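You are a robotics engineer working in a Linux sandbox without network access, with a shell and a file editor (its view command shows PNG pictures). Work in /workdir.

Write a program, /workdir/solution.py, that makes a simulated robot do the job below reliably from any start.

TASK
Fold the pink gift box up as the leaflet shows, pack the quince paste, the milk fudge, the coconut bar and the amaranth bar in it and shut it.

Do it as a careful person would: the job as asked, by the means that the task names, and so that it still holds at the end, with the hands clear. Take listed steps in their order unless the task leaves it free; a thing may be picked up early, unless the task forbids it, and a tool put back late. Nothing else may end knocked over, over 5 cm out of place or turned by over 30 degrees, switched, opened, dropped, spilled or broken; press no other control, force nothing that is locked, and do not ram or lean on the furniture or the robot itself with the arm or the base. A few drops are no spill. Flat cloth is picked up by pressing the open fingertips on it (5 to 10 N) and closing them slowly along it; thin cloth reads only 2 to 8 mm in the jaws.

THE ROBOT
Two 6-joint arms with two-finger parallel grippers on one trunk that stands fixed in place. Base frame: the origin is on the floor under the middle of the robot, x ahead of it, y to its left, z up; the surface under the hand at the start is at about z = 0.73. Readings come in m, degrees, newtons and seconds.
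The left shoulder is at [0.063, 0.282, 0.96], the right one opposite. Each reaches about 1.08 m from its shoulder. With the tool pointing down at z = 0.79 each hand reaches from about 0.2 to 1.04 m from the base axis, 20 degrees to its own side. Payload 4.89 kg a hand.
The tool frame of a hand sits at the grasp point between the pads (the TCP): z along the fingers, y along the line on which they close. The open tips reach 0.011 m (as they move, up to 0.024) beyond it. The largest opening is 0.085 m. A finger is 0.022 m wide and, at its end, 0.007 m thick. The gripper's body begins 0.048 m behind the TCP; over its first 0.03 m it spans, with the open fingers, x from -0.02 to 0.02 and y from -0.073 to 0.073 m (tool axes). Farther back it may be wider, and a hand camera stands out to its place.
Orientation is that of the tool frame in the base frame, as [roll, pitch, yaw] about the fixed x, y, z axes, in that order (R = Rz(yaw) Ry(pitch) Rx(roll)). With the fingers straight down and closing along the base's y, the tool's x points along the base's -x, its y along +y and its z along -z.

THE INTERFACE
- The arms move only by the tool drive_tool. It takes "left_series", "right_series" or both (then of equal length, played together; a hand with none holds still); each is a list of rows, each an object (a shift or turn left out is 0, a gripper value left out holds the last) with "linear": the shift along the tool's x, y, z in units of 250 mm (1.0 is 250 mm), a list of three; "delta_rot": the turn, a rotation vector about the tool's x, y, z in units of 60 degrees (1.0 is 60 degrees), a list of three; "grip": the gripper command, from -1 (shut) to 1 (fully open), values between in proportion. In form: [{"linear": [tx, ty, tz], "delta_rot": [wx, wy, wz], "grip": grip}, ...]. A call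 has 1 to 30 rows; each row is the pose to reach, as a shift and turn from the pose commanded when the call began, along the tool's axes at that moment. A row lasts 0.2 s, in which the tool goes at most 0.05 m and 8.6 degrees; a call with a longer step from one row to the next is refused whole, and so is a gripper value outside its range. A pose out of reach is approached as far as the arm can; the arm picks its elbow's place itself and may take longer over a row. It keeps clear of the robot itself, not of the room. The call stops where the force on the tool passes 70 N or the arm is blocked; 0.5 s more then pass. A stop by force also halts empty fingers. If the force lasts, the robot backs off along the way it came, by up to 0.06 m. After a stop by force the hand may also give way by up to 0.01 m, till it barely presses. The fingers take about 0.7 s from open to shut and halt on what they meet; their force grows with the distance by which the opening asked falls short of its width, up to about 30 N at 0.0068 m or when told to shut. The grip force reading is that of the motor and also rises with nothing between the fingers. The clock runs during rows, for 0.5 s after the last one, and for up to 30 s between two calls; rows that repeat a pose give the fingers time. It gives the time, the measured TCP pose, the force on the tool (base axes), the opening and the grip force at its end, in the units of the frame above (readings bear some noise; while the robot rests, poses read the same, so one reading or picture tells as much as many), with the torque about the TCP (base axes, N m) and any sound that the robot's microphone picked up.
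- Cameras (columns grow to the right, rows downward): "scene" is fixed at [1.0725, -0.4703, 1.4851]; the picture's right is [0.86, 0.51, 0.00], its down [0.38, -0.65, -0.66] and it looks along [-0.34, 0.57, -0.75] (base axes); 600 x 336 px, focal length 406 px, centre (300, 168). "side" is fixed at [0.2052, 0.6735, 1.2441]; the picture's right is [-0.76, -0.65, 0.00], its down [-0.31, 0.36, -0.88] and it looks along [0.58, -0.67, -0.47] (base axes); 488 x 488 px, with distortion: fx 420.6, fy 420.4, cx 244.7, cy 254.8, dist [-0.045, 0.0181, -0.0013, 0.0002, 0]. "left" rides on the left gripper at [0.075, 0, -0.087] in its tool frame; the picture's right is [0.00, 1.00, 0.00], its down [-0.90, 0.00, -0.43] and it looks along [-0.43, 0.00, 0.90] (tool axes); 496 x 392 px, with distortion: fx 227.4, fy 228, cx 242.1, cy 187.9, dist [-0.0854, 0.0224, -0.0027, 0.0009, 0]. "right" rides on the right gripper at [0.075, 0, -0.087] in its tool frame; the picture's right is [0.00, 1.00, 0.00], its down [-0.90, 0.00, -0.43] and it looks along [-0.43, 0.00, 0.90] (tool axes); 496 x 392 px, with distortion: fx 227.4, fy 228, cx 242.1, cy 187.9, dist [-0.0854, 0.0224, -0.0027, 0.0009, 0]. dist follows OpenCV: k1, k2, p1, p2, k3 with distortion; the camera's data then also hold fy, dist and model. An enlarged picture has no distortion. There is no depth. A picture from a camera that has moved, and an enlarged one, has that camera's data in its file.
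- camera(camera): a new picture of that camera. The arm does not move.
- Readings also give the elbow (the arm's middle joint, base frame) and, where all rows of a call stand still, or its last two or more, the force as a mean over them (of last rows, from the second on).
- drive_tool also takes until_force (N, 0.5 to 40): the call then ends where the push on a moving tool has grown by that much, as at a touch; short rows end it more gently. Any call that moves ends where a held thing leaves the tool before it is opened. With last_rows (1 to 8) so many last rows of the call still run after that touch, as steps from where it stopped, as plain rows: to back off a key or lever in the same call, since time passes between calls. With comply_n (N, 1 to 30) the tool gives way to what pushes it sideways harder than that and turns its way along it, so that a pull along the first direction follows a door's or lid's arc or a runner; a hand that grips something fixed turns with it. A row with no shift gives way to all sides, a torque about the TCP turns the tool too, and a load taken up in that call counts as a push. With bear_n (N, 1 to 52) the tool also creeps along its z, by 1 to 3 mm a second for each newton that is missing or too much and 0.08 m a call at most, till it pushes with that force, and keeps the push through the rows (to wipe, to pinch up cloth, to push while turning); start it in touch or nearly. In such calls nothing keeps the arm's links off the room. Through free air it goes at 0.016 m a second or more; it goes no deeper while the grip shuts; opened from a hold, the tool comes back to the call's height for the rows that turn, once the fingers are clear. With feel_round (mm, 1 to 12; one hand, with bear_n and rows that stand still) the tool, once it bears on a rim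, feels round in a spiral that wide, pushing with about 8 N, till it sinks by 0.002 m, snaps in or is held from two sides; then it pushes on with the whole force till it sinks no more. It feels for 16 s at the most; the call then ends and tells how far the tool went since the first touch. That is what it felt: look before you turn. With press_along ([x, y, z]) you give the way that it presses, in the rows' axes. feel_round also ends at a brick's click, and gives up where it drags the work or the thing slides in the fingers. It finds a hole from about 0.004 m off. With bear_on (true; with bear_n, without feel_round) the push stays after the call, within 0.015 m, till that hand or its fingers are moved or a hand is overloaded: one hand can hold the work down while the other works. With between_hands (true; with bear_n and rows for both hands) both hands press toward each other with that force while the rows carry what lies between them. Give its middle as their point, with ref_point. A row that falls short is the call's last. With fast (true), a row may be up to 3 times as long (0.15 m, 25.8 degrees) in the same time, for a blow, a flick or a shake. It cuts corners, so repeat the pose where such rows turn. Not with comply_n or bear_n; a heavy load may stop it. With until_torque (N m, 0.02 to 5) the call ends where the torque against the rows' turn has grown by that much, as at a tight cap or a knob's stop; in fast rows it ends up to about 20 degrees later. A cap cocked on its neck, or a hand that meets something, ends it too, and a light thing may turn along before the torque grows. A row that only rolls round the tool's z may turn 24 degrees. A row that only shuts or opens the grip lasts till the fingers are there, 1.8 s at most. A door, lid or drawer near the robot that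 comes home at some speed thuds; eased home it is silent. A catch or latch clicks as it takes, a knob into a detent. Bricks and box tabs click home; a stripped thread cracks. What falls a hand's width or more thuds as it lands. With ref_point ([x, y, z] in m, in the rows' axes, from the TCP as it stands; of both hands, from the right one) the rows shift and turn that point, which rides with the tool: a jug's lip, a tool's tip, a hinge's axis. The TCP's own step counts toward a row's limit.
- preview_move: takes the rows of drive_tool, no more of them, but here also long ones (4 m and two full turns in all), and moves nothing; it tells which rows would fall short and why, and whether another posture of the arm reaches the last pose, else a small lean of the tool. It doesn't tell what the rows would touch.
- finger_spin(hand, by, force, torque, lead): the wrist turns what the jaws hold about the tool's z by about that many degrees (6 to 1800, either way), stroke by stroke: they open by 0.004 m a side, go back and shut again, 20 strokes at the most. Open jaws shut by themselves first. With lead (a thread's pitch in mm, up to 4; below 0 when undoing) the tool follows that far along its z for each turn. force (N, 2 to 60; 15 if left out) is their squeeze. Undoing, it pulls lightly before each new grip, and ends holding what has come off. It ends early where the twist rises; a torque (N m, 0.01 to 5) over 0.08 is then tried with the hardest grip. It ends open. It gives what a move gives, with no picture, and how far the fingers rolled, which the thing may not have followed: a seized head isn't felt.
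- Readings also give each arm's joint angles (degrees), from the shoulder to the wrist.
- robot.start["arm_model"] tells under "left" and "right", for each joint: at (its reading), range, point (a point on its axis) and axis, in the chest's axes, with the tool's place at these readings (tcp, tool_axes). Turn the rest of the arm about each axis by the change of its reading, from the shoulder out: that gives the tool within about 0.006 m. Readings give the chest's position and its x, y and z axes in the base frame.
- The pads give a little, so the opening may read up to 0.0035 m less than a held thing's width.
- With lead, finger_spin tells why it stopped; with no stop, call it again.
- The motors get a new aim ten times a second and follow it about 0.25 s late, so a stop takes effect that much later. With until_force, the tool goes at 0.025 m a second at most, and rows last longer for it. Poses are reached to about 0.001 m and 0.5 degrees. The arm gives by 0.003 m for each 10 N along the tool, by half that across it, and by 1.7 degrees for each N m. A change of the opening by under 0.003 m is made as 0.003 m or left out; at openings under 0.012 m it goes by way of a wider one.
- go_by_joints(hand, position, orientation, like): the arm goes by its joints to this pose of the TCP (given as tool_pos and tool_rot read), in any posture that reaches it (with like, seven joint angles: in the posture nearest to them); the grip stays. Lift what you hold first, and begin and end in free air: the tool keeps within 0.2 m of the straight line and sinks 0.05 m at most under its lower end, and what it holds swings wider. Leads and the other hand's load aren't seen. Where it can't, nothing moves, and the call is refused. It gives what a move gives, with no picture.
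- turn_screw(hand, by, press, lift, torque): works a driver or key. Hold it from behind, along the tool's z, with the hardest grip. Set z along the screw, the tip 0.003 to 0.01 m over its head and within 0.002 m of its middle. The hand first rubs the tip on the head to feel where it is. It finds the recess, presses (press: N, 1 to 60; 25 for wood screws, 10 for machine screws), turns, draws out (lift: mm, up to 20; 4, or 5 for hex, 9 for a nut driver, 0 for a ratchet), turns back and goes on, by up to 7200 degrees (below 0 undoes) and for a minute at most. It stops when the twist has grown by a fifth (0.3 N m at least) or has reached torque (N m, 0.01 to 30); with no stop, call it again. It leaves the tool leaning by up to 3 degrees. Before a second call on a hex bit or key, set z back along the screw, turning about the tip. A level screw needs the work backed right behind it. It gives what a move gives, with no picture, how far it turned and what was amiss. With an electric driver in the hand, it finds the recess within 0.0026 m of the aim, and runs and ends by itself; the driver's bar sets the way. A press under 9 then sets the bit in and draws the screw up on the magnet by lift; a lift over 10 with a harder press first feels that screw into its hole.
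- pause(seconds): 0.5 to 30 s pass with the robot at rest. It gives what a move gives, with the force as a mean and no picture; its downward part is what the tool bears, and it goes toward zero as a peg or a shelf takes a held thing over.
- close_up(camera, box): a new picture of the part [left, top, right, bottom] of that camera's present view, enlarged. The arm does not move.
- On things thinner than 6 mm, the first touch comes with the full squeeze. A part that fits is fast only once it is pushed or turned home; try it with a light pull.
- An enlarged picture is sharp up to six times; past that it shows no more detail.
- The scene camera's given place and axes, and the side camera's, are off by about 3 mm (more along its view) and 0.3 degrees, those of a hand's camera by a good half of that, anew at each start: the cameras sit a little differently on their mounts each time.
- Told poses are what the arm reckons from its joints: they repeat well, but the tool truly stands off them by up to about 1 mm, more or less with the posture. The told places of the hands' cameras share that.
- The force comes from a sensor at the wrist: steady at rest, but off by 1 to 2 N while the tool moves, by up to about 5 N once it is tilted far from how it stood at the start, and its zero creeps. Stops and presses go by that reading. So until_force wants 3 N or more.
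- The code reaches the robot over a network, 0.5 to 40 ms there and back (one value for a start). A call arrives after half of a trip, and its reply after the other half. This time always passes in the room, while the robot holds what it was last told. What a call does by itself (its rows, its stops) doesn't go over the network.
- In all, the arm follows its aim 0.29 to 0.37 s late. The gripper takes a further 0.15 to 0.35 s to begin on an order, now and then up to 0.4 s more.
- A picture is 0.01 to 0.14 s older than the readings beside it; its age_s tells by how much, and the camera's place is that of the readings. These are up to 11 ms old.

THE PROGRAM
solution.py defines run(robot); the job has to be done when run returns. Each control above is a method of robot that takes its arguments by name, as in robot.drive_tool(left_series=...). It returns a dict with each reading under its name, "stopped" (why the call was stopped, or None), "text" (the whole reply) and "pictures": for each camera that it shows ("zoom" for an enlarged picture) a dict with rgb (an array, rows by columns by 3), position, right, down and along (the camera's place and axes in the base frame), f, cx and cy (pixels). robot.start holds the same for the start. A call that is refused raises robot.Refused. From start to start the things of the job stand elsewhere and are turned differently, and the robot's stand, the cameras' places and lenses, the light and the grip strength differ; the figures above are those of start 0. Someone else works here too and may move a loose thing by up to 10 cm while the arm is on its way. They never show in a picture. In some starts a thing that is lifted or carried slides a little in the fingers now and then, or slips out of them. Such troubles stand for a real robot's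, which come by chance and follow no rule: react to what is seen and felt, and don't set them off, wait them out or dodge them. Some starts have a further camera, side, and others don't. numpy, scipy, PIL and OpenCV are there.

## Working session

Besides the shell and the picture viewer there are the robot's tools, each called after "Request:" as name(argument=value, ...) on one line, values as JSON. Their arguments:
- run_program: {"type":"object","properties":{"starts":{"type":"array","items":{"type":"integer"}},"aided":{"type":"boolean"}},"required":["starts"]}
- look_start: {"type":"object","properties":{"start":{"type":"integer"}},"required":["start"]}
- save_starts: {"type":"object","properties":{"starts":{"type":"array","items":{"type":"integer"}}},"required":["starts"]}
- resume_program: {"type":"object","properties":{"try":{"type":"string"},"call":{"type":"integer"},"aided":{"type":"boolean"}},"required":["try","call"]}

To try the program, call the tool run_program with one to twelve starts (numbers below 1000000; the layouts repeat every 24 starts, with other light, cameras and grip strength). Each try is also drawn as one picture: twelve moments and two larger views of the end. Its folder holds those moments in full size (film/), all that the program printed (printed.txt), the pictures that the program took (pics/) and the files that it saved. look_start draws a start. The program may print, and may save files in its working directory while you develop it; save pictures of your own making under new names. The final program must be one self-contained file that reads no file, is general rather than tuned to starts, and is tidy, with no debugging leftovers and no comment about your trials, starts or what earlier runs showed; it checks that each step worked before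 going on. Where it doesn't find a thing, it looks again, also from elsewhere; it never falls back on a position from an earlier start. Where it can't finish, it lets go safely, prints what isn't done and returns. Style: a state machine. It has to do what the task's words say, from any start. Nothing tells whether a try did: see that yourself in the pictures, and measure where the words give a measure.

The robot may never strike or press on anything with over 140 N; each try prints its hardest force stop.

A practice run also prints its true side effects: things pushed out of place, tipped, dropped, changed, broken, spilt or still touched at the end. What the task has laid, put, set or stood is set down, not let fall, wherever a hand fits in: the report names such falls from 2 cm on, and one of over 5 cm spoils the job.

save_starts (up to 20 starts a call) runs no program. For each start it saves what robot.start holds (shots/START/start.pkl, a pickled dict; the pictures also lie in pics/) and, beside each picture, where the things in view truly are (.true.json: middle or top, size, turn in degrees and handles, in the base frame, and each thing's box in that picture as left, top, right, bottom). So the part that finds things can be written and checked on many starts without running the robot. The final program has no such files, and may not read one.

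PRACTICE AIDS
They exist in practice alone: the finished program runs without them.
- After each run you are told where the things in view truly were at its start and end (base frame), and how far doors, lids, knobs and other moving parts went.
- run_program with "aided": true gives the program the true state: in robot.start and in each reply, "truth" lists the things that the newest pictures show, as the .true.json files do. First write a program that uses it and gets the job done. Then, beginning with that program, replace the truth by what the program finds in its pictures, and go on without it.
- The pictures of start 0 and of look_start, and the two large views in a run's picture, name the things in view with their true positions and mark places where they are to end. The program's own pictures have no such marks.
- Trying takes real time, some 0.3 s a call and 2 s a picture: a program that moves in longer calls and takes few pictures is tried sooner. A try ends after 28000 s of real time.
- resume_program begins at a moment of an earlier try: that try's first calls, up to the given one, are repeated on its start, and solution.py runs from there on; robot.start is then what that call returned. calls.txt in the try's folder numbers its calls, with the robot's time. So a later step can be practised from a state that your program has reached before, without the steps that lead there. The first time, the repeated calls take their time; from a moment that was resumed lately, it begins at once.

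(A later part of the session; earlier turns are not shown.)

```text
truly, parts that move: pink gift box left inner wall turns from 90 (shut) to 0 (open) degrees: -0 at the start, -0 to 107.1 on the way, 89.4 at the end; pink gift box left wall top turns from 90 (shut) to 0 (open) degrees: -0 at the start, -0.1 to 103 on the way, 90.5 at the end; pink gift box left back ear turns from 90 (shut) to 0 (open) degrees: 0 at the start, -27.7 to 148.8 on the way, 89.5 at the end; pink gift box left outer wall turns from 90 (shut) to 0 (open) degrees: 0 at the start, 0 to 90.5 on the way, 89.5 at the end; pink gift box left lid wing turns from 90 (shut) to 0 (open) degrees: 0 at the start, 0 to 142.3 on the way, 88 at the end; pink gift box left front ear turns from 90 (shut) to 0 (open) degrees: -0 at the start, -28.1 to 158.2 on the way, 89.5 at the end; pink gift box right outer wall turns from 90 (shut) to 0 (open) degrees: -0 at the start, -0 to 90.5 on the way, 89.5 at the end; pink gift box right wall top turns from 90 (shut) to 0 (open) degrees: -0 at the start, -0.1 to 102.4 on the way, 90.2 at the end

start 37: the program ran to its end; ended at 586 s after 343 calls; force stops 0; side effects: none; picture: runs/072_start37/film.png
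truly, at the start (base frame, m): pink gift box middle [0.726, -0.032, 0.731], turned -68.0 degrees; quince paste middle [0.704, 0.214, 0.739], turned 148.0 degrees; pink gift box inside top [0.73, -0.03, 0.732], turned -68.0 degrees; milk fudge middle [0.743, -0.29, 0.739], turned 158.0 degrees; coconut bar middle [0.645, -0.258, 0.739], turned 111.0 degrees; amaranth bar middle [0.705, 0.318, 0.739], turned 65.0 degrees; pink gift box right front ear middle [0.694, -0.16, 0.731], turned to -0.0 degrees (shut 90.0, open 0.0); pink gift box front wall middle [0.653, -0.062, 0.731], turned to 0.0 degrees (shut 90.0, open 0.0); pink gift box right outer wall middle [0.769, -0.135, 0.731], turned to -0.0 degrees (shut 90.0, open 0.0); pink gift box left front ear middle [0.614, 0.038, 0.731], turned to -0.0 degrees (shut 90.0, open 0.0); pink gift box right wall top middle [0.779, -0.162, 0.731], turned to 0.0 degrees (shut 90.0, open 0.0); pink gift box right inner wall middle [0.79, -0.187, 0.731], turned to 0.0 degrees (shut 90.0, open 0.0); pink gift box left inner wall middle [0.663, 0.124, 0.731], turned to 0.0 degrees (shut 90.0, open 0.0); pink gift box left wall top middle [0.673, 0.098, 0.731], turned to 0.0 degrees (shut 90.0, open 0.0); pink gift box left outer wall middle [0.684, 0.072, 0.731], turned to -0.0 degrees (shut 90.0, open 0.0); brass wing nut middle [0.79, 0.397, 0.83], turned -90.0 degrees
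truly, at the end (base frame, m): pink gift box middle [0.633, -0.021, 0.731], turned -90.0 degrees; quince paste middle [0.654, 0.02, 0.741], turned 89.0 degrees; pink gift box inside top [0.637, -0.021, 0.732], turned -90.0 degrees; milk fudge middle [0.655, -0.056, 0.741], turned 90.0 degrees; coconut bar middle [0.614, -0.062, 0.741], turned 89.0 degrees; amaranth bar middle [0.615, 0.016, 0.741], turned 89.0 degrees; pink gift box right wall top middle [0.632, -0.104, 0.783], turned to 90.8 degrees (shut 90.0, open 0.0); pink gift box left wall top middle [0.634, 0.063, 0.783], turned to 91.0 degrees (shut 90.0, open 0.0); pink gift box right back ear middle [0.662, -0.104, 0.755], turned to 89.5 degrees (shut 90.0, open 0.0); pink gift box right outer wall middle [0.632, -0.107, 0.757], turned to 89.5 degrees (shut 90.0, open 0.0); pink gift box right lid wing middle [0.631, -0.099, 0.763], turned to 87.8 degrees (shut 90.0, open 0.0); pink gift box right inner wall middle [0.632, -0.102, 0.757], turned to 89.3 degrees (shut 90.0, open 0.0); pink gift box left outer wall middle [0.634, 0.065, 0.757], turned to 89.5 degrees (shut 90.0, open 0.0); pink gift box left lid wing middle [0.632, 0.058, 0.763], turned to 87.7 degrees (shut 90.0, open 0.0); pink gift box left inner wall middle [0.634, 0.061, 0.757], turned to 89.2 degrees (shut 90.0, open 0.0); pink gift box right front ear middle [0.602, -0.104, 0.756], turned to 89.5 degrees (shut 90.0, open 0.0)
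truly, parts that move: pink gift box right front ear turns from 90 (shut) to 0 (open) degrees: -0 at the start, -30.7 to 160.4 on the way, 89.5 at the end; pink gift box front wall turns from 90 (shut) to 0 (open) degrees: 0 at the start, 0 to 150.8 on the way, 89.2 at the end; pink gift box right outer wall turns from 90 (shut) to 0 (open) degrees: -0 at the start, -0 to 90.4 on the way, 89.5 at the end; pink gift box left front ear turns from 90 (shut) to 0 (open) degrees: -0 at the start, -30.7 to 161.9 on the way, 89.5 at the end; pink gift box right wall top turns from 90 (shut) to 0 (open) degrees: 0 at the start, -0.1 to 102.2 on the way, 90.8 at the end; pink gift box right inner wall turns from 90 (shut) to 0 (open) degrees: 0 at the start, 0 to 107.7 on the way, 89.3 at the end; pink gift box left inner wall turns from 90 (shut) to 0 (open) degrees: 0 at the start, 0 to 107 on the way, 89.2 at the end; pink gift box left wall top turns from 90 (shut) to 0 (open) degrees: 0 at the start, -0.1 to 102.9 on the way, 91 at the end

start 38: the program ran to its end; ended at 656 s after 385 calls; force stops 0; side effects: none; picture: runs/072_start38/film.png
truly, at the start (base frame, m): pink gift box middle [0.73, 0.071, 0.731], turned -81.0 degrees; quince paste middle [0.712, 0.351, 0.739], turned -28.0 degrees; pink gift box inside top [0.734, 0.072, 0.732], turned -81.0 degrees; milk fudge middle [0.935, -0.087, 0.739], turned 82.0 degrees; coconut bar middle [0.841, -0.162, 0.739], turned -117.0 degrees; amaranth bar middle [0.936, 0.256, 0.739], turned -25.0 degrees; pink gift box left inner wall middle [0.705, 0.237, 0.731], turned to 0.0 degrees (shut 90.0, open 0.0); pink gift box left wall top middle [0.709, 0.21, 0.731], turned to 0.0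 degrees (shut 90.0, open 0.0); brass wing nut middle [0.84, 0.497, 0.83], turned -90.0 degrees; pink gift box left outer wall middle [0.713, 0.182, 0.731], turned to -0.0 degrees (shut 90.0, open 0.0); pink gift box left back ear middle [0.791, 0.188, 0.731], turned to 0.0 degrees (shut 90.0, open 0.0); pink gift box left front ear middle [0.637, 0.165, 0.731], turned to -0.0 degrees (shut 90.0, open 0.0); pink gift box right front ear middle [0.669, -0.046, 0.731], turned to -0.0 degrees (shut 90.0, open 0.0); pink gift box right inner wall middle [0.755, -0.095, 0.731], turned to 0.0 degrees (shut 90.0, open 0.0); pink gift box right wall top middle [0.751, -0.068, 0.731], turned to 0.0 degrees (shut 90.0, open 0.0); pink gift box left lid wing middle [0.873, 0.191, 0.731], turned to 0.0 degrees (shut 90.0, open 0.0)
truly, at the end (base frame, m): pink gift box middle [0.683, 0.056, 0.731], turned -90.0 degrees; quince paste middle [0.703, 0.098, 0.741], turned -91.0 degrees; pink gift box inside top [0.687, 0.056, 0.732], turned -90.0 degrees; milk fudge middle [0.703, 0.021, 0.741], turned 91.0 degrees; coconut bar middle [0.662, 0.016, 0.741], turned -91.0 degrees; amaranth bar middle [0.662, 0.093, 0.741], turned 90.0 degrees; pink gift box left wall top middle [0.683, 0.14, 0.783], turned to 91.5 degrees (shut 90.0, open 0.0); pink gift box right wall top middle [0.683, -0.027, 0.783], turned to 89.1 degrees (shut 90.0, open 0.0); pink gift box left back ear middle [0.713, 0.14, 0.755], turned to 89.5 degrees (shut 90.0, open 0.0); pink gift box left outer wall middle [0.683, 0.142, 0.757], turned to 89.5 degrees (shut 90.0, open 0.0); pink gift box left lid wing middle [0.681, 0.135, 0.764], turned to 87.8 degrees (shut 90.0, open 0.0); pink gift box left inner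 wall middle [0.683, 0.138, 0.757], turned to 88.6 degrees (shut 90.0, open 0.0); pink gift box right lid wing middle [0.681, -0.022, 0.764], turned to 88.7 degrees (shut 90.0, open 0.0); pink gift box right outer wall middle [0.683, -0.03, 0.757], turned to 89.5 degrees (shut 90.0, open 0.0); pink gift box left front ear middle [0.653, 0.14, 0.756], turned to 89.5 degrees (shut 90.0, open 0.0); pink gift box right inner wall middle [0.683, -0.025, 0.758], turned to 90.2 degrees (shut 90.0, open 0.0)
truly, parts that move: pink gift box left inner wall turns from 90 (shut) to 0 (open) degrees: 0 at the start, 0 to 105.8 on the way, 88.6 at the end; pink gift box left wall top turns from 90 (shut) to 0 (open) degrees: 0 at the start, -0.1 to 102.2 on the way, 91.5 at the end; pink gift box left outer wall turns from 90 (shut) to 0 (open) degrees: -0 at the start, -0 to 90.5 on the way, 89.5 at the end; pink gift box left back ear turns from 90 (shut) to 0 (open) degrees: 0 at the start, -28.1 to 149.2 on the way, 89.5 at the end; pink gift box left front ear turns from 90 (shut) to 0 (open) degrees: -0 at the start, -27.7 to 161.6 on the way, 89.5 at the end; pink gift box right front ear turns from 90 (shut) to 0 (open) degrees: -0 at the start, -27.7 to 160.6 on the way, 89.5 at the end; pink gift box right inner wall turns from 90 (shut) to 0 (open) degrees: 0 at the start, 0 to 107.2 on the way, 90.2 at the end; pink gift box right wall top turns from 90 (shut) to 0 (open) degrees: 0 at the start, -0.1 to 102.5 on the way, 89.1 at the end

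start 39: the program ran to its end; ended at 653 s after 387 calls; force stops 0; side effects: none; picture: runs/072_start39/film.png
truly, at the start (base frame, m): pink gift box middle [0.798, -0.119, 0.731], turned -105.0 degrees; quince paste middle [0.783, 0.16, 0.739], turned 129.0 degrees; pink gift box inside top [0.802, -0.121, 0.732], turned -105.0 degrees; milk fudge middle [0.823, -0.366, 0.739], turned 136.0 degrees; coconut bar middle [0.961, -0.307, 0.74], turned -51.0 degrees; amaranth bar middle [0.955, 0.03, 0.739], turned 84.0 degrees; brass wing nut middle [0.84, 0.297, 0.83], turned -90.0 degrees; mill bridge middle [0.84, 0.361, 0.819], turned -90.0 degrees; brass wing nut middle [0.84, 0.425, 0.83], turned -90.0 degrees; pink gift box right inner wall middle [0.753, -0.282, 0.731], turned to 0.0 degrees (shut 90.0, open 0.0); pink gift box right wall top middle [0.761, -0.255, 0.731], turned to 0.0 degrees (shut 90.0, open 0.0); new grinding disc middle [0.92, 0.221, 0.742], turned -90.0 degrees; pink gift box right outer wall middle [0.768, -0.227, 0.731], turned to 0.0 degrees (shut 90.0, open 0.0); pink gift box right front ear middle [0.695, -0.202, 0.731], turned to -0.0 degrees (shut 90.0, open 0.0); pink gift box right back ear middle [0.845, -0.243, 0.731], turned to 0.0 degrees (shut 90.0, open 0.0); pink gift box left inner wall middle [0.842, 0.043, 0.731], turned to 0.0 degrees (shut 90.0, open 0.0)
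truly, at the end (base frame, m): pink gift box middle [0.683, -0.087, 0.731], turned -90.0 degrees; quince paste middle [0.704, -0.046, 0.741], turned 90.0 degrees; pink gift box inside top [0.687, -0.087, 0.732], turned -90.0 degrees; milk fudge middle [0.703, -0.123, 0.741], turned 90.0 degrees; coconut bar middle [0.661, -0.128, 0.741], turned -91.0 degrees; amaranth bar middle [0.662, -0.05, 0.741], turned 90.0 degrees; pink gift box right wall top middle [0.683, -0.171, 0.783], turned to 90.7 degrees (shut 90.0, open 0.0); pink gift box left wall top middle [0.683, -0.003, 0.783], turned to 90.4 degrees (shut 90.0, open 0.0); pink gift box right back ear middle [0.712, -0.171, 0.755], turned to 89.5 degrees (shut 90.0, open 0.0); pink gift box right outer wall middle [0.683, -0.173, 0.757], turned to 89.5 degrees (shut 90.0, open 0.0); pink gift box right lid wing middle [0.681, -0.165, 0.763], turned to 87.9 degrees (shut 90.0, open 0.0); pink gift box right inner wall middle [0.683, -0.168, 0.757], turned to 89.4 degrees (shut 90.0, open 0.0); pink gift box right front ear middle [0.652, -0.171, 0.756], turned to 89.5 degrees (shut 90.0, open 0.0); pink gift box left outer wall middle [0.683, -0.001, 0.757], turned to 89.5 degrees (shut 90.0, open 0.0); pink gift box left lid wing middle [0.681, -0.009, 0.763], turned to 87.7 degrees (shut 90.0, open 0.0); pink gift box left inner wall middle [0.683, -0.006, 0.757], turned to 89.8 degrees (shut 90.0, open 0.0)
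truly, parts that move: pink gift box right inner wall turns from 90 (shut) to 0 (open) degrees: 0 at the start, 0 to 105.7 on the way, 89.4 at the end; pink gift box right wall top turns from 90 (shut) to 0 (open) degrees: 0 at the start, 0 to 101.3 on the way, 90.7 at the end; pink gift box right outer wall turns from 90 (shut) to 0 (open) degrees: 0 at the start, 0 to 90.5 on the way, 89.5 at the end; pink gift box right front ear turns from 90 (shut) to 0 (open) degrees: -0 at the start, -33.2 to 159.3 on the way, 89.5 at the end; pink gift box right back ear turns from 90 (shut) to 0 (open) degrees: 0 at the start, -27.7 to 151.4 on the way, 89.5 at the end; pink gift box left inner wall turns from 90 (shut) to 0 (open) degrees: 0 at the start, 0 to 106.9 on the way, 89.8 at the end; pink gift box left front ear turns from 90 (shut) to 0 (open) degrees: -0 at the start, -33.2 to 158.7 on the way, 89.5 at the end; pink gift box left outer wall turns from 90 (shut) to 0 (open) degrees: -0 at the start, -0 to 90.5 on the way, 89.5 at the end

start 40: the program ran to its end; ended at 621 s after 368 calls; force stops 0; side effects: none; picture: runs/072_start40/film.png
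truly, at the start (base frame, m): pink gift box middle [0.741, 0.153, 0.731], turned -109.0 degrees; quince paste middle [0.693, 0.345, 0.739], turned -51.0 degrees; pink gift box inside top [0.745, 0.152, 0.732], turned -109.0 degrees; milk fudge middle [0.895, -0.101, 0.739], turned -19.0 degrees; coconut bar middle [0.794, -0.161, 0.739], turned -106.0 degrees; amaranth bar middle [0.949, 0.277, 0.739], turned 85.0 degrees; brass wing nut middle [0.84, 0.497, 0.83], turned -90.0 degrees; mill bridge middle [0.84, 0.561, 0.819], turned -90.0 degrees; brass wing nut middle [0.84, 0.625, 0.83], turned -90.0 degrees; pink gift box left front ear middle [0.702, 0.28, 0.731], turned to -0.0 degrees (shut 90.0, open 0.0); pink gift box left inner wall middle [0.796, 0.313, 0.731], turned to 0.0 degrees (shut 90.0, open 0.0); pink gift box right inner wall middle [0.687, -0.006, 0.731], turned to 0.0 degrees (shut 90.0, open 0.0); pink gift box left wall top middle [0.787, 0.286, 0.731], turned to 0.0 degrees (shut 90.0, open 0.0); pink gift box right wall top middle [0.696, 0.021, 0.731], turned to 0.0 degrees (shut 90.0, open 0.0); pink gift box left outer wall middle [0.778, 0.259, 0.731], turned to -0.0 degrees (shut 90.0, open 0.0); new grinding disc middle [0.92, 0.421, 0.742], turned -90.0 degrees
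truly, at the end (base frame, m): pink gift box middle [0.681, 0.066, 0.731], turned -91.0 degrees; quince paste middle [0.703, 0.109, 0.741], turned 90.0 degrees; pink gift box inside top [0.685, 0.066, 0.732], turned -91.0 degrees; milk fudge middle [0.703, 0.031, 0.741], turned -90.0 degrees; coconut bar middle [0.662, 0.025, 0.741], turned -91.0 degrees; amaranth bar middle [0.664, 0.103, 0.741], turned 89.0 degrees; pink gift box left wall top middle [0.683, 0.15, 0.783], turned to 88.9 degrees (shut 90.0, open 0.0); pink gift box right wall top middle [0.68, -0.018, 0.783], turned to 90.5 degrees (shut 90.0, open 0.0); pink gift box left back ear middle [0.712, 0.149, 0.755], turned to 89.5 degrees (shut 90.0, open 0.0); pink gift box left outer wall middle [0.683, 0.152, 0.757], turned to 89.5 degrees (shut 90.0, open 0.0); pink gift box left lid wing middle [0.681, 0.144, 0.762], turned to 88.8 degrees (shut 90.0, open 0.0); pink gift box left inner wall middle [0.682, 0.147, 0.758], turned to 90.3 degrees (shut 90.0, open 0.0); pink gift box right outer wall middle [0.68, -0.02, 0.757], turned to 89.5 degrees (shut 90.0, open 0.0); pink gift box right lid wing middle [0.679, -0.012, 0.762], turned to 88.8 degrees (shut 90.0, open 0.0); pink gift box left front ear middle [0.652, 0.15, 0.756], turned to 89.5 degrees (shut 90.0, open 0.0); pink gift box right inner wall middle [0.68, -0.015, 0.757], turned to 88.7 degrees (shut 90.0, open 0.0)
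truly, parts that move: pink gift box left front ear turns from 90 (shut) to 0 (open) degrees: -0 at the start, -32.9 to 160.5 on the way, 89.5 at the end; pink gift box left inner wall turns from 90 (shut) to 0 (open) degrees: 0 at the start, 0 to 107.8 on the way, 90.3 at the end; pink gift box right inner wall turns from 90 (shut) to 0 (open) degrees: 0 at the start, 0 to 103.4 on the way, 88.7 at the end; pink gift box left wall top turns from 90 (shut) to 0 (open) degrees: 0 at the start, 0 to 101.3 on the way, 88.9 at the end; pink gift box right wall top turns from 90 (shut) to 0 (open) degrees: 0 at the start, -0.1 to 103 on the way, 90.5 at the end; pink gift box left outer wall turns from 90 (shut) to 0 (open) degrees: -0 at the start, -0 to 90.5 on the way, 89.5 at the end; pink gift box right back ear turns from 90 (shut) to 0 (open) degrees: 0 at the start, -27.7 to 150.5 on the way, 89.5 at the end; pink gift box right outer wall turns from 90 (shut) to 0 (open) degrees: -0 at the start, -0 to 90.5 on the way, 89.5 at the end

start 41: the program ran to its end; ended at 644 s after 390 calls; force stops 0; side effects: none; picture: runs/072_start41/film.png
truly, at the start (base frame, m): pink gift box middle [0.683, 0.07, 0.731], turned -73.0 degrees; quince paste middle [0.619, 0.22, 0.741], turned 143.0 degrees; pink gift box inside top [0.687, 0.071, 0.732], turned -73.0 degrees; milk fudge middle [0.68, -0.213, 0.739], turned 40.0 degrees; coconut bar middle [0.88, -0.169, 0.739], turned 116.0 degrees; amaranth bar middle [0.762, 0.316, 0.739], turned -148.0 degrees; pink gift box left inner wall middle [0.634, 0.231, 0.731], turned to 0.0 degrees (shut 90.0, open 0.0); pink gift box left wall top middle [0.642, 0.205, 0.731], turned to 0.0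 degrees (shut 90.0, open 0.0); pink gift box left outer wall middle [0.65, 0.177, 0.731], turned to -0.0 degrees (shut 90.0, open 0.0); brass wing nut middle [0.79, 0.447, 0.83], turned -90.0 degrees; pink gift box left front ear middle [0.577, 0.15, 0.731], turned to -0.0 degrees (shut 90.0, open 0.0); pink gift box left back ear middle [0.727, 0.195, 0.731], turned to 0.0 degrees (shut 90.0, open 0.0); mill bridge middle [0.79, 0.511, 0.819], turned -90.0 degrees; pink gift box right front ear middle [0.639, -0.054, 0.731], turned to -0.0 degrees (shut 90.0, open 0.0); pink gift box left lid wing middle [0.808, 0.209, 0.731], turned to 0.0 degrees (shut 90.0, open 0.0); pink gift box front wall middle [0.607, 0.047, 0.731], turned to 0.0 degrees (shut 90.0, open 0.0)
truly, at the end (base frame, m): pink gift box middle [0.636, 0.01, 0.731], turned -90.0 degrees; quince paste middle [0.659, 0.05, 0.741], turned 90.0 degrees; pink gift box inside top [0.64, 0.01, 0.732], turned -90.0 degrees; milk fudge middle [0.66, -0.026, 0.741], turned 91.0 degrees; coconut bar middle [0.617, -0.032, 0.741], turned 90.0 degrees; amaranth bar middle [0.619, 0.046, 0.741], turned -89.0 degrees; pink gift box right wall top middle [0.636, -0.074, 0.783], turned to 89.2 degrees (shut 90.0, open 0.0); pink gift box left wall top middle [0.637, 0.093, 0.783], turned to 92.0 degrees (shut 90.0, open 0.0); pink gift box right back ear middle [0.666, -0.074, 0.755], turned to 89.5 degrees (shut 90.0, open 0.0); pink gift box right outer wall middle [0.636, -0.076, 0.757], turned to 89.5 degrees (shut 90.0, open 0.0); pink gift box right lid wing middle [0.634, -0.068, 0.763], turned to 88.8 degrees (shut 90.0, open 0.0); pink gift box right inner wall middle [0.636, -0.071, 0.758], turned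 to 90.0 degrees (shut 90.0, open 0.0); pink gift box left lid wing middle [0.635, 0.088, 0.763], turned to 87.7 degrees (shut 90.0, open 0.0); pink gift box left outer wall middle [0.637, 0.096, 0.757], turned to 89.5 degrees (shut 90.0, open 0.0); pink gift box right front ear middle [0.605, -0.074, 0.756], turned to 89.5 degrees (shut 90.0, open 0.0); pink gift box left inner wall middle [0.637, 0.091, 0.757], turned to 88.2 degrees (shut 90.0, open 0.0)
truly, parts that move: pink gift box left inner wall turns from 90 (shut) to 0 (open) degrees: 0 at the start, 0 to 107.5 on the way, 88.2 at the end; pink gift box left wall top turns from 90 (shut) to 0 (open) degrees: 0 at the start, 0 to 102.7 on the way, 92 at the end; pink gift box left outer wall turns from 90 (shut) to 0 (open) degrees: -0 at the start, -0 to 90.5 on the way, 89.5 at the end; pink gift box left front ear turns from 90 (shut) to 0 (open) degrees: -0 at the start, -27.7 to 157.3 on the way, 89.5 at the end; pink gift box left back ear turns from 90 (shut) to 0 (open) degrees: 0 at the start, -29.1 to 150 on the way, 89.5 at the end; pink gift box right front ear turns from 90 (shut) to 0 (open) degrees: -0 at the start, -27.7 to 161.3 on the way, 89.5 at the end; pink gift box left lid wing turns from 90 (shut) to 0 (open) degrees: 0 at the start, 0 to 145.1 on the way, 87.7 at the end; pink gift box front wall turns from 90 (shut) to 0 (open) degrees: 0 at the start, 0 to 150.1 on the way, 89.1 at the end

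start 42: the program ran to its end; ended at 632 s after 373 calls; force stops 0; side effects: none; picture: runs/072_start42/film.png
truly, at the start (base frame, m): pink gift box middle [0.732, -0.067, 0.731], turned -70.0 degrees; quince paste middle [0.734, 0.242, 0.739], turned 145.0 degrees; pink gift box inside top [0.736, -0.066, 0.732], turned -70.0 degrees; milk fudge middle [0.777, -0.282, 0.74], turned -82.0 degrees; coconut bar middle [0.928, -0.289, 0.739], turned 93.0 degrees; amaranth bar middle [0.947, 0.146, 0.739], turned 27.0 degrees; pink gift box right front ear middle [0.696, -0.194, 0.731], turned to -0.0 degrees (shut 90.0, open 0.0); pink gift box right inner wall middle [0.791, -0.225, 0.731], turned to -0.0 degrees (shut 90.0, open 0.0); pink gift box right wall top middle [0.781, -0.199, 0.731], turned to -0.0 degrees (shut 90.0, open 0.0); pink gift box right outer wall middle [0.771, -0.172, 0.731], turned to -0.0 degrees (shut 90.0, open 0.0); pink gift box left inner wall middle [0.674, 0.091, 0.731], turned to 0.0 degrees (shut 90.0, open 0.0); pink gift box front wall middle [0.658, -0.094, 0.731], turned to 0.0 degrees (shut 90.0, open 0.0); pink gift box left wall top middle [0.684, 0.065, 0.731], turned to 0.0 degrees (shut 90.0, open 0.0); pink gift box left front ear middle [0.622, 0.006, 0.731], turned to -0.0 degrees (shut 90.0, open 0.0); pink gift box left outer wall middle [0.693, 0.038, 0.731], turned to -0.0 degrees (shut 90.0, open 0.0); pink gift box right back ear middle [0.842, -0.14, 0.731], turned to 0.0 degrees (shut 90.0, open 0.0)
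truly, at the end (base frame, m): pink gift box middle [0.632, -0.021, 0.731], turned -90.0 degrees; quince paste middle [0.65, 0.021, 0.741], turned 90.0 degrees; pink gift box inside top [0.636, -0.021, 0.732], turned -90.0 degrees; milk fudge middle [0.65, -0.056, 0.741], turned -90.0 degrees; coconut bar middle [0.61, -0.062, 0.741], turned 90.0 degrees; amaranth bar middle [0.611, 0.015, 0.741], turned 90.0 degrees; pink gift box right wall top middle [0.632, -0.104, 0.783], turned to 90.6 degrees (shut 90.0, open 0.0); pink gift box left wall top middle [0.632, 0.063, 0.783], turned to 90.3 degrees (shut 90.0, open 0.0); pink gift box right back ear middle [0.662, -0.104, 0.755], turned to 89.5 degrees (shut 90.0, open 0.0); pink gift box right outer wall middle [0.632, -0.107, 0.757], turned to 89.5 degrees (shut 90.0, open 0.0); pink gift box right lid wing middle [0.631, -0.099, 0.763], turned to 87.8 degrees (shut 90.0, open 0.0); pink gift box right inner wall middle [0.632, -0.102, 0.757], turned to 89.5 degrees (shut 90.0, open 0.0); pink gift box left lid wing middle [0.63, 0.058, 0.763], turned to 87.7 degrees (shut 90.0, open 0.0); pink gift box left outer wall middle [0.632, 0.065, 0.757], turned to 89.5 degrees (shut 90.0, open 0.0); pink gift box right front ear middle [0.602, -0.104, 0.756], turned to 89.5 degrees (shut 90.0, open 0.0); pink gift box left inner wall middle [0.632, 0.061, 0.757], turned to 90.0 degrees (shut 90.0, open 0.0)
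truly, parts that move: pink gift box right front ear turns from 90 (shut) to 0 (open) degrees: -0 at the start, -35 to 159.2 on the way, 89.5 at the end; pink gift box right inner wall turns from 90 (shut) to 0 (open) degrees: -0 at the start, -0 to 107.5 on the way, 89.5 at the end; pink gift box right wall top turns from 90 (shut) to 0 (open) degrees: -0 at the start, -0.1 to 102.4 on the way, 90.6 at the end; pink gift box right outer wall turns from 90 (shut) to 0 (open) degrees: -0 at the start, -0 to 90.5 on the way, 89.5 at the end; pink gift box left inner wall turns from 90 (shut) to 0 (open) degrees: 0 at the start, 0 to 106.6 on the way, 90 at the end; pink gift box front wall turns from 90 (shut) to 0 (open) degrees: 0 at the start, 0 to 151.7 on the way, 89.2 at the end; pink gift box left wall top turns from 90 (shut) to 0 (open) degrees: 0 at the start, -0.1 to 101.9 on the way, 90.3 at the end; pink gift box left front ear turns from 90 (shut) to 0 (open) degrees: -0 at the start, -35 to 159.3 on the way, 89.5 at the end

start 43: the program ran to its end; ended at 706 s after 427 calls; force stops 0; side effects: none; picture: runs/072_start43/film.png
truly, at the start (base frame, m): pink gift box middle [0.692, -0.088, 0.731], turned -115.0 degrees; quince paste middle [0.677, 0.199, 0.739], turned -145.0 degrees; pink gift box inside top [0.695, -0.089, 0.732], turned -115.0 degrees; milk fudge middle [0.902, -0.272, 0.74], turned 127.0 degrees; coconut bar middle [0.821, -0.287, 0.74], turned -166.0 degrees; amaranth bar middle [0.818, 0.149, 0.739], turned 157.0 degrees; pink gift box left front ear middle [0.667, 0.042, 0.731], turned to -0.0 degrees (shut 90.0, open 0.0); pink gift box right inner wall middle [0.62, -0.24, 0.731], turned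 to -0.0 degrees (shut 90.0, open 0.0); pink gift box left inner wall middle [0.763, 0.065, 0.731], turned to -0.0 degrees (shut 90.0, open 0.0); pink gift box left wall top middle [0.752, 0.039, 0.731], turned to -0.0 degrees (shut 90.0, open 0.0); pink gift box front wall middle [0.62, -0.054, 0.731], turned to 0.0 degrees (shut 90.0, open 0.0); pink gift box left outer wall middle [0.74, 0.014, 0.731], turned to -0.0 degrees (shut 90.0, open 0.0); pink gift box right back ear middle [0.717, -0.217, 0.731], turned to 0.0 degrees (shut 90.0, open 0.0); pink gift box right lid wing middle [0.795, -0.243, 0.731], turned to -0.0 degrees (shut 90.0, open 0.0); pink gift box right wall top middle [0.632, -0.215, 0.731], turned to -0.0 degrees (shut 90.0, open 0.0); brass wing nut middle [0.79, 0.347, 0.83], turned -90.0 degrees
truly, at the end (base frame, m): pink gift box middle [0.632, -0.071, 0.731], turned -90.0 degrees; quince paste middle [0.652, -0.029, 0.741], turned -90.0 degrees; pink gift box inside top [0.636, -0.071, 0.732], turned -90.0 degrees; milk fudge middle [0.653, -0.106, 0.741], turned 90.0 degrees; coconut bar middle [0.612, -0.111, 0.741], turned -91.0 degrees; amaranth bar middle [0.612, -0.034, 0.741], turned 90.0 degrees; pink gift box right wall top middle [0.632, -0.155, 0.783], turned to 90.4 degrees (shut 90.0, open 0.0); pink gift box left wall top middle [0.631, 0.013, 0.783], turned to 90.4 degrees (shut 90.0, open 0.0); pink gift box right back ear middle [0.661, -0.155, 0.755], turned to 89.5 degrees (shut 90.0, open 0.0); pink gift box right outer wall middle [0.632, -0.157, 0.757], turned to 89.5 degrees (shut 90.0, open 0.0); pink gift box right lid wing middle [0.63, -0.149, 0.764], turned to 87.8 degrees (shut 90.0, open 0.0); pink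 gift box right inner wall middle [0.632, -0.152, 0.757], turned to 89.7 degrees (shut 90.0, open 0.0); pink gift box left lid wing middle [0.629, 0.007, 0.764], turned to 88.7 degrees (shut 90.0, open 0.0); pink gift box right front ear middle [0.601, -0.155, 0.756], turned to 89.5 degrees (shut 90.0, open 0.0); pink gift box left outer wall middle [0.631, 0.015, 0.757], turned to 89.5 degrees (shut 90.0, open 0.0); pink gift box left inner wall middle [0.631, 0.01, 0.757], turned to 88.9 degrees (shut 90.0, open 0.0)
truly, parts that move: pink gift box left front ear turns from 90 (shut) to 0 (open) degrees: -0 at the start, -28.1 to 160.8 on the way, 89.5 at the end; pink gift box right inner wall turns from 90 (shut) to 0 (open) degrees: -0 at the start, -0 to 105.3 on the way, 89.7 at the end; pink gift box left inner wall turns from 90 (shut) to 0 (open) degrees: -0 at the start, -0 to 106.8 on the way, 88.9 at the end; pink gift box left wall top turns from 90 (shut) to 0 (open) degrees: -0 at the start, -0.1 to 103 on the way, 90.4 at the end; pink gift box front wall turns from 90 (shut) to 0 (open) degrees: 0 at the start, 0 to 150.3 on the way, 89.1 at the end; pink gift box left outer wall turns from 90 (shut) to 0 (open) degrees: -0 at the start, -0 to 90.5 on the way, 89.5 at the end; pink gift box right back ear turns from 90 (shut) to 0 (open) degrees: 0 at the start, -29.3 to 151.1 on the way, 89.5 at the end; pink gift box right lid wing turns from 90 (shut) to 0 (open) degrees: -0 at the start, -0 to 145 on the way, 87.8 at the end

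start 44: the program ran to its end; ended at 458 s after 269 calls; force stops 0; side effects: none; picture: runs/072_start44/film.png
truly, at the start (base frame, m): pink gift box middle [0.687, -0.026, 0.731], turned -67.0 degrees; quince paste middle [0.69, 0.252, 0.739], turned -162.0 degrees; pink gift box inside top [0.691, -0.024, 0.732], turned -67.0 degrees; milk fudge middle [0.715, -0.289, 0.739], turned 136.0 degrees; coconut bar middle [0.803, -0.253, 0.739], turned 172.0 degrees; amaranth bar middle [0.84, 0.209, 0.739], turned -30.0 degrees; pink gift box right front ear middle [0.657, -0.155, 0.731], turned to -0.0 degrees (shut 90.0, open 0.0); pink gift box left inner wall middle [0.621, 0.129, 0.731], turned to 0.0 degrees (shut 90.0, open 0.0); pink gift box left wall top middle [0.632, 0.103, 0.731], turned to 0.0 degrees (shut 90.0, open 0.0); pink gift box front wall middle [0.615, -0.057, 0.731], turned to 0.0 degrees (shut 90.0, open 0.0); pink gift box right inner wall middle [0.753, -0.181, 0.731], turned to 0.0 degrees (shut 90.0, open 0.0); pink gift box right wall top middle [0.742, -0.155, 0.731], turned to 0.0 degrees (shut 90.0, open 0.0); pink gift box right outer wall middle [0.731, -0.129, 0.731], turned to -0.0 degrees (shut 90.0, open 0.0); pink gift box left outer wall middle [0.643, 0.077, 0.731], turned to -0.0 degrees (shut 90.0, open 0.0); brass wing nut middle [0.79, 0.397, 0.83], turned -90.0 degrees; pink gift box left front ear middle [0.574, 0.042, 0.731], turned to -0.0 degrees (shut 90.0, open 0.0)
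truly, at the end (base frame, m): pink gift box middle [0.593, 0.009, 0.731], turned -90.0 degrees; quince paste middle [0.691, 0.288, 0.739], turned -90.0 degrees; pink gift box inside top [0.597, 0.009, 0.732], turned -90.0 degrees; milk fudge middle [0.715, -0.289, 0.739], turned 136.0 degrees; coconut bar middle [0.803, -0.253, 0.739], turned 172.0 degrees; amaranth bar middle [0.84, 0.209, 0.739], turned -30.0 degrees; pink gift box left lid wing middle [0.666, 0.106, 0.835], turned to 0.0 degrees (shut 90.0, open 0.0); pink gift box right lid wing middle [0.666, -0.087, 0.835], turned to 0.0 degrees (shut 90.0, open 0.0); pink gift box right inner wall middle [0.593, -0.112, 0.776], turned to 23.7 degrees (shut 90.0, open 0.0); pink gift box tuck flap middle [0.681, 0.009, 0.907], turned to 1.0 degrees (shut 90.0, open 0.0); pink gift box right wall top middle [0.593, -0.125, 0.752], turned to 76.0 degrees (shut 90.0, open 0.0); pink gift box left inner wall middle [0.593, 0.177, 0.731], turned to 0.0 degrees (shut 90.0, open 0.0); pink gift box left back ear middle [0.627, 0.094, 0.759], turned to 87.7 degrees (shut 90.0, open 0.0); pink gift box left wall top middle [0.593, 0.149, 0.731], turned to -0.0 degrees (shut 90.0, open 0.0); pink gift box left front ear middle [0.562, 0.091, 0.756], turned to 93.0 degrees (shut 90.0, open 0.0); pink gift box lid middle [0.666, 0.009, 0.834], turned to -2.3 degrees (shut 90.0, open 0.0)
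truly, parts that move: pink gift box right front ear turns from 90 (shut) to 0 (open) degrees: -0 at the start, -37.6 to 159.3 on the way, 92.1 at the end; pink gift box left inner wall turns from 90 (shut) to 0 (open) degrees: 0 at the start, 0 to 0.1 on the way, 0 at the end; pink gift box left wall top turns from 90 (shut) to 0 (open) degrees: 0 at the start, -0.1 to 0 on the way, -0 at the end; pink gift box front wall turns from 90 (shut) to 0 (open) degrees: 0 at the start, 0 to 152.2 on the way, 88.8 at the end; pink gift box right inner wall turns from 90 (shut) to 0 (open) degrees: 0 at the start, 0 to 107.7 on the way, 23.7 at the end; pink gift box right wall top turns from 90 (shut) to 0 (open) degrees: 0 at the start, -0.1 to 137.7 on the way, 76 at the end; pink gift box right outer wall turns from 90 (shut) to 0 (open) degrees: -0 at the start, -0 to 90.2 on the way, 20.8 at the end; pink gift box left outer wall turns from 90 (shut) to 0 (open) degrees: -0 at the start, -0 to 0.3 on the way, 0 at the end

start 45: the program ran to its end; ended at 690 s after 401 calls; force stops 0; side effects: none; picture: runs/072_start45/film.png
truly, at the start (base frame, m): pink gift box middle [0.851, -0.148, 0.731], turned 77.0 degrees; quince paste middle [0.708, 0.133, 0.739], turned 76.0 degrees; pink gift box inside top [0.847, -0.147, 0.732], turned 77.0 degrees; milk fudge middle [0.67, -0.357, 0.739], turned -44.0 degrees; coconut bar middle [0.903, -0.346, 0.739], turned -6.0 degrees; amaranth bar middle [0.659, 0.273, 0.739], turned -148.0 degrees; pink gift box left lid wing middle [0.674, -0.207, 0.731], turned to 0.0 degrees (shut 90.0, open 0.0); brass wing nut middle [0.79, 0.347, 0.83], turned -90.0 degrees; pink gift box left back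 ear middle [0.751, -0.235, 0.731], turned to 0.0 degrees (shut 90.0, open 0.0); pink gift box left inner wall middle [0.813, -0.312, 0.731], turned to 0.0 degrees (shut 90.0, open 0.0); pink gift box right lid wing middle [0.717, -0.018, 0.731], turned to 0.0 degrees (shut 90.0, open 0.0); pink gift box left wall top middle [0.82, -0.285, 0.731], turned to 0.0 degrees (shut 90.0, open 0.0); pink gift box tuck flap middle [0.624, -0.096, 0.731], turned to -0.0 degrees (shut 90.0, open 0.0); pink gift box left outer wall middle [0.826, -0.257, 0.731], turned to -0.0 degrees (shut 90.0, open 0.0); pink gift box lid middle [0.697, -0.113, 0.731], turned to -0.0 degrees (shut 90.0, open 0.0); mill bridge middle [0.79, 0.411, 0.819], turned -90.0 degrees
truly, at the end (base frame, m): pink gift box middle [0.634, -0.042, 0.731], turned -90.0 degrees; quince paste middle [0.65, 0.0, 0.741], turned 90.0 degrees; pink gift box inside top [0.638, -0.042, 0.732], turned -90.0 degrees; milk fudge middle [0.652, -0.076, 0.741], turned -89.0 degrees; coconut bar middle [0.612, -0.083, 0.741], turned -91.0 degrees; amaranth bar middle [0.611, -0.006, 0.741], turned -90.0 degrees; pink gift box right wall top middle [0.633, -0.125, 0.783], turned to 90.9 degrees (shut 90.0, open 0.0); pink gift box left wall top middle [0.634, 0.042, 0.783], turned to 90.1 degrees (shut 90.0, open 0.0); pink gift box right back ear middle [0.663, -0.125, 0.755], turned to 89.5 degrees (shut 90.0, open 0.0); pink gift box right outer wall middle [0.633, -0.128, 0.757], turned to 89.5 degrees (shut 90.0, open 0.0); pink gift box right lid wing middle [0.632, -0.12, 0.763], turned to 87.8 degrees (shut 90.0, open 0.0); pink gift box right inner wall middle [0.633, -0.123, 0.757], turned to 89.3 degrees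 (shut 90.0, open 0.0); pink gift box right front ear middle [0.603, -0.125, 0.756], turned to 89.5 degrees (shut 90.0, open 0.0); pink gift box left lid wing middle [0.632, 0.037, 0.763], turned to 87.8 degrees (shut 90.0, open 0.0); pink gift box left outer wall middle [0.634, 0.044, 0.757], turned to 89.5 degrees (shut 90.0, open 0.0); pink gift box left inner wall middle [0.634, 0.04, 0.757], turned to 90.1 degrees (shut 90.0, open 0.0)
truly, parts that move: pink gift box left lid wing turns from 90 (shut) to 0 (open) degrees: 0 at the start, 0 to 143.2 on the way, 87.8 at the end; pink gift box left back ear turns from 90 (shut) to 0 (open) degrees: 0 at the start, -27.7 to 151.5 on the way, 89.5 at the end; pink gift box left inner wall turns from 90 (shut) to 0 (open) degrees: 0 at the start, 0 to 106.2 on the way, 90.1 at the end; pink gift box right lid wing turns from 90 (shut) to 0 (open) degrees: 0 at the start, 0 to 141.9 on the way, 87.8 at the end; pink gift box left wall top turns from 90 (shut) to 0 (open) degrees: 0 at the start, -0.1 to 101.6 on the way, 90.1 at the end; pink gift box tuck flap turns from 90 (shut) to 0 (open) degrees: -0 at the start, -0.7 to 108.6 on the way, 90 at the end; pink gift box left outer wall turns from 90 (shut) to 0 (open) degrees: -0 at the start, -0 to 90.5 on the way, 89.5 at the end; pink gift box lid turns from 90 (shut) to 0 (open) degrees: -0 at the start, -36.7 to 89.6 on the way, 89.6 at the end
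```

```bash
cd /workdir && cat runs/072_start44/log.txt | cut -c1-200; dev/lg.sh 072 | grep -v 'pick.* qui' | awk '/start44/{s=1} /start45/{s=0} !s'; grep -h 'FLAP' runs/072_start*/log.txt | cut -d' ' -f6- | tr '\n' ';'
```

```text
#2 SURVEY 13s 688,-26,-67.0 e(-0,-1,-0) site [592.   0.] 1 coc0.74e3 qui0.65e2 mil0.55e3 ama0.40e2
   pick 28 qui l 58 6 w=54.1 F=1.4 ([0.69, 0.252, 0.739], -162.0) [ 1. -1.]
#15 PARK 44s 688,-26,-67.0 e(-0,-1,-0)
#33 SURVEY 48s 688,-26,-67.0 e(-0,-1,-0)
#38 DRAG 68s 688,-26,-67.0 e(-0,-1,-0)
#48 SURVEY 72s 607,-5,-86.4 e(0,-1,0)
#53 DRAG 92s 607,-5,-86.4 e(0,-1,0)
#63 SURVEY 106s 595,-1,-89.4 e(-0,-1,0)
#76 BACK_WALL 144s 595,-1,-89.4 e(-0,-3,0) bw=84/81 l=-16/-15
#94 FRONT_WALL 166s 595,-1,-89.4 e(-0,-1,0) fw=90/88
   pinch_front_wall w=2.0 F=19.8
#103 EARS 207s 595,-1,-89.4 e(-0,0,0) bw=76/76 lfe=90/93 lbe=90/88
   pinch_front_wall w=2.0 F=20.5
#119 EARS 250s 595,-1,-89.4 e(1,0,-1) rfe=93/93 rbe=90/88
#135 SIDE_WALLS 267s 595,-1,-89.4 e(-0,0,-1) bw=90/84 l=-8/0
#143 SIDE_WALLS 300s 595,-1,-89.4 e(-0,0,-1) row=89/? rwt=88/74 riw=89/104
#163 SIDE_WALLS 326s 595,-1,-89.4 e(1,0,-1) row=52/? rwt=50/? riw=55/?
#181 SIDE_WALLS 352s 595,-1,-89.4 e(-0,0,-1) row=30/? riw=0/?
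#199 SIDE_WALLS 384s 595,-1,-89.4 e(-0,0,-1)
#219 SIDE_WALLS 416s 595,-1,-89.4 e(1,0,-1)
SIDE_WALLS: the box has been moved
#239 RECOVER 423s 595,-1,-89.4 e(1,0,-1)
#243 SURVEY 428s 595,-1,-89.4 e(-0,0,0)
#248 SURVEY 441s 598,-9,-88.8 e(-8,-3,-0)
   pinch_front_wall w=2.0 F=19.8
#258 SLIDE 454s 597,1,-89.1 e(-8,-3,-1)
Not done: left inner wall, right inner wall, quince paste, milk fudge, coconut bar, amaranth bar, left wing, right wing, flap, lid
#267 GIVE_UP 458s 597,1,-89.1 e(-8,-3,-1)
[458s #269] end
== start35: 1 parks, 2 drags, [571s #319] end
== start36: 3 parks, 3 drags, [635s #380] end
== start37: 2 parks, 2 drags, [586s #343] end
== start38: 5 parks, 2 drags, [656s #385] end
   pick 75 ama l 58 6 w=82.5 F=0.0 ([1.006, 0.253, 0.739], -28.0) None
PARK: the amaranth bar is not where it was
#75 RECOVER 106s 730,71,-81.5 e(0,-0,1)
== start39: 3 parks, 3 drags, [653s #387] end
   pick 74 ama l 58 30 w=55.3 F=8.5 ([0.955, 0.03, 0.739], 84.0) [-0. -6.]
== start40: 2 parks, 2 drags, [621s #368] end
PACK: the quince paste is not where it was
#220 RECOVER 389s 682,66,-90.4 e(1,-0,0)
== start41: 3 parks, 3 drags, [644s #390] end
   ! 50 pick_up/close_on_sweet row 5 (left hand): the held thing left the tool l:z0.757 w53.6 F1.9
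   ! 265 pick_up/close_on_sweet row 6 (left hand): the held thing left the tool l:z0.756 w54.4 F1.7
== start42: 3 parks, 2 drags, [632s #373] end
   pick 54 ama l 58 18 w=54.8 F=15.5 ([0.947, 0.146, 0.739], 27.0) [-1. -2.]
   ! 220 pick_up/close_on_sweet row 5 (left hand): the held thing left the tool l:z0.757 w52.4 F2.5
   pick 273 mil r 58 20 w=54.5 F=14.8 ([0.854, -0.299, 0.739], -85.0) [ 1. -3.]
   pick 296 coc r 58 6 w=58.0 F=15.8 ([0.928, -0.289, 0.739], 93.0) [ 1. -2.]
   pick 319 ama l 58 6 w=54.8 F=15.5 ([0.92, 0.198, 0.739], 90.0) [ 0. -1.]
== start43: 3 parks, 3 drags, [706s #427] end
   ! 245 pack/carry row 5 (left hand): the held thing left the tool l:z0.830 w53.2 F0.0
PACK: the sweet has slipped out of the fingers
#246 RECOVER 432s 633,-70,-90.1 e(1,1,0)
== start45: 1 parks, 7 drags, [690s #401] end
== start47: 2 parks, 3 drags, [620s #366] end
   pick 51 ama l 34 6 w=32.0 F=14.1 ([0.91, 0.106, 0.741], 7.0) [-1. -2.]
   pick 289 coc r 58 6 w=57.9 F=14.4 ([0.852, -0.345, 0.739], -117.0) [-1. -0.]
   pick 312 ama l 58 6 w=54.4 F=15.0 ([0.607, 0.244, 0.739], 85.0) [-1. -1.]
l=6/-1 f=48/?;l=6/0 f=52/?;l=6/-1 f=52/?;f=56/?;l=6/-0 f=40/?;l=6/-0 f=48/?;l=6/-0 f=48/?;l=6/-0 f=52/?;f=60/?;f=56/?;l=0/-3 f=44/?;
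```

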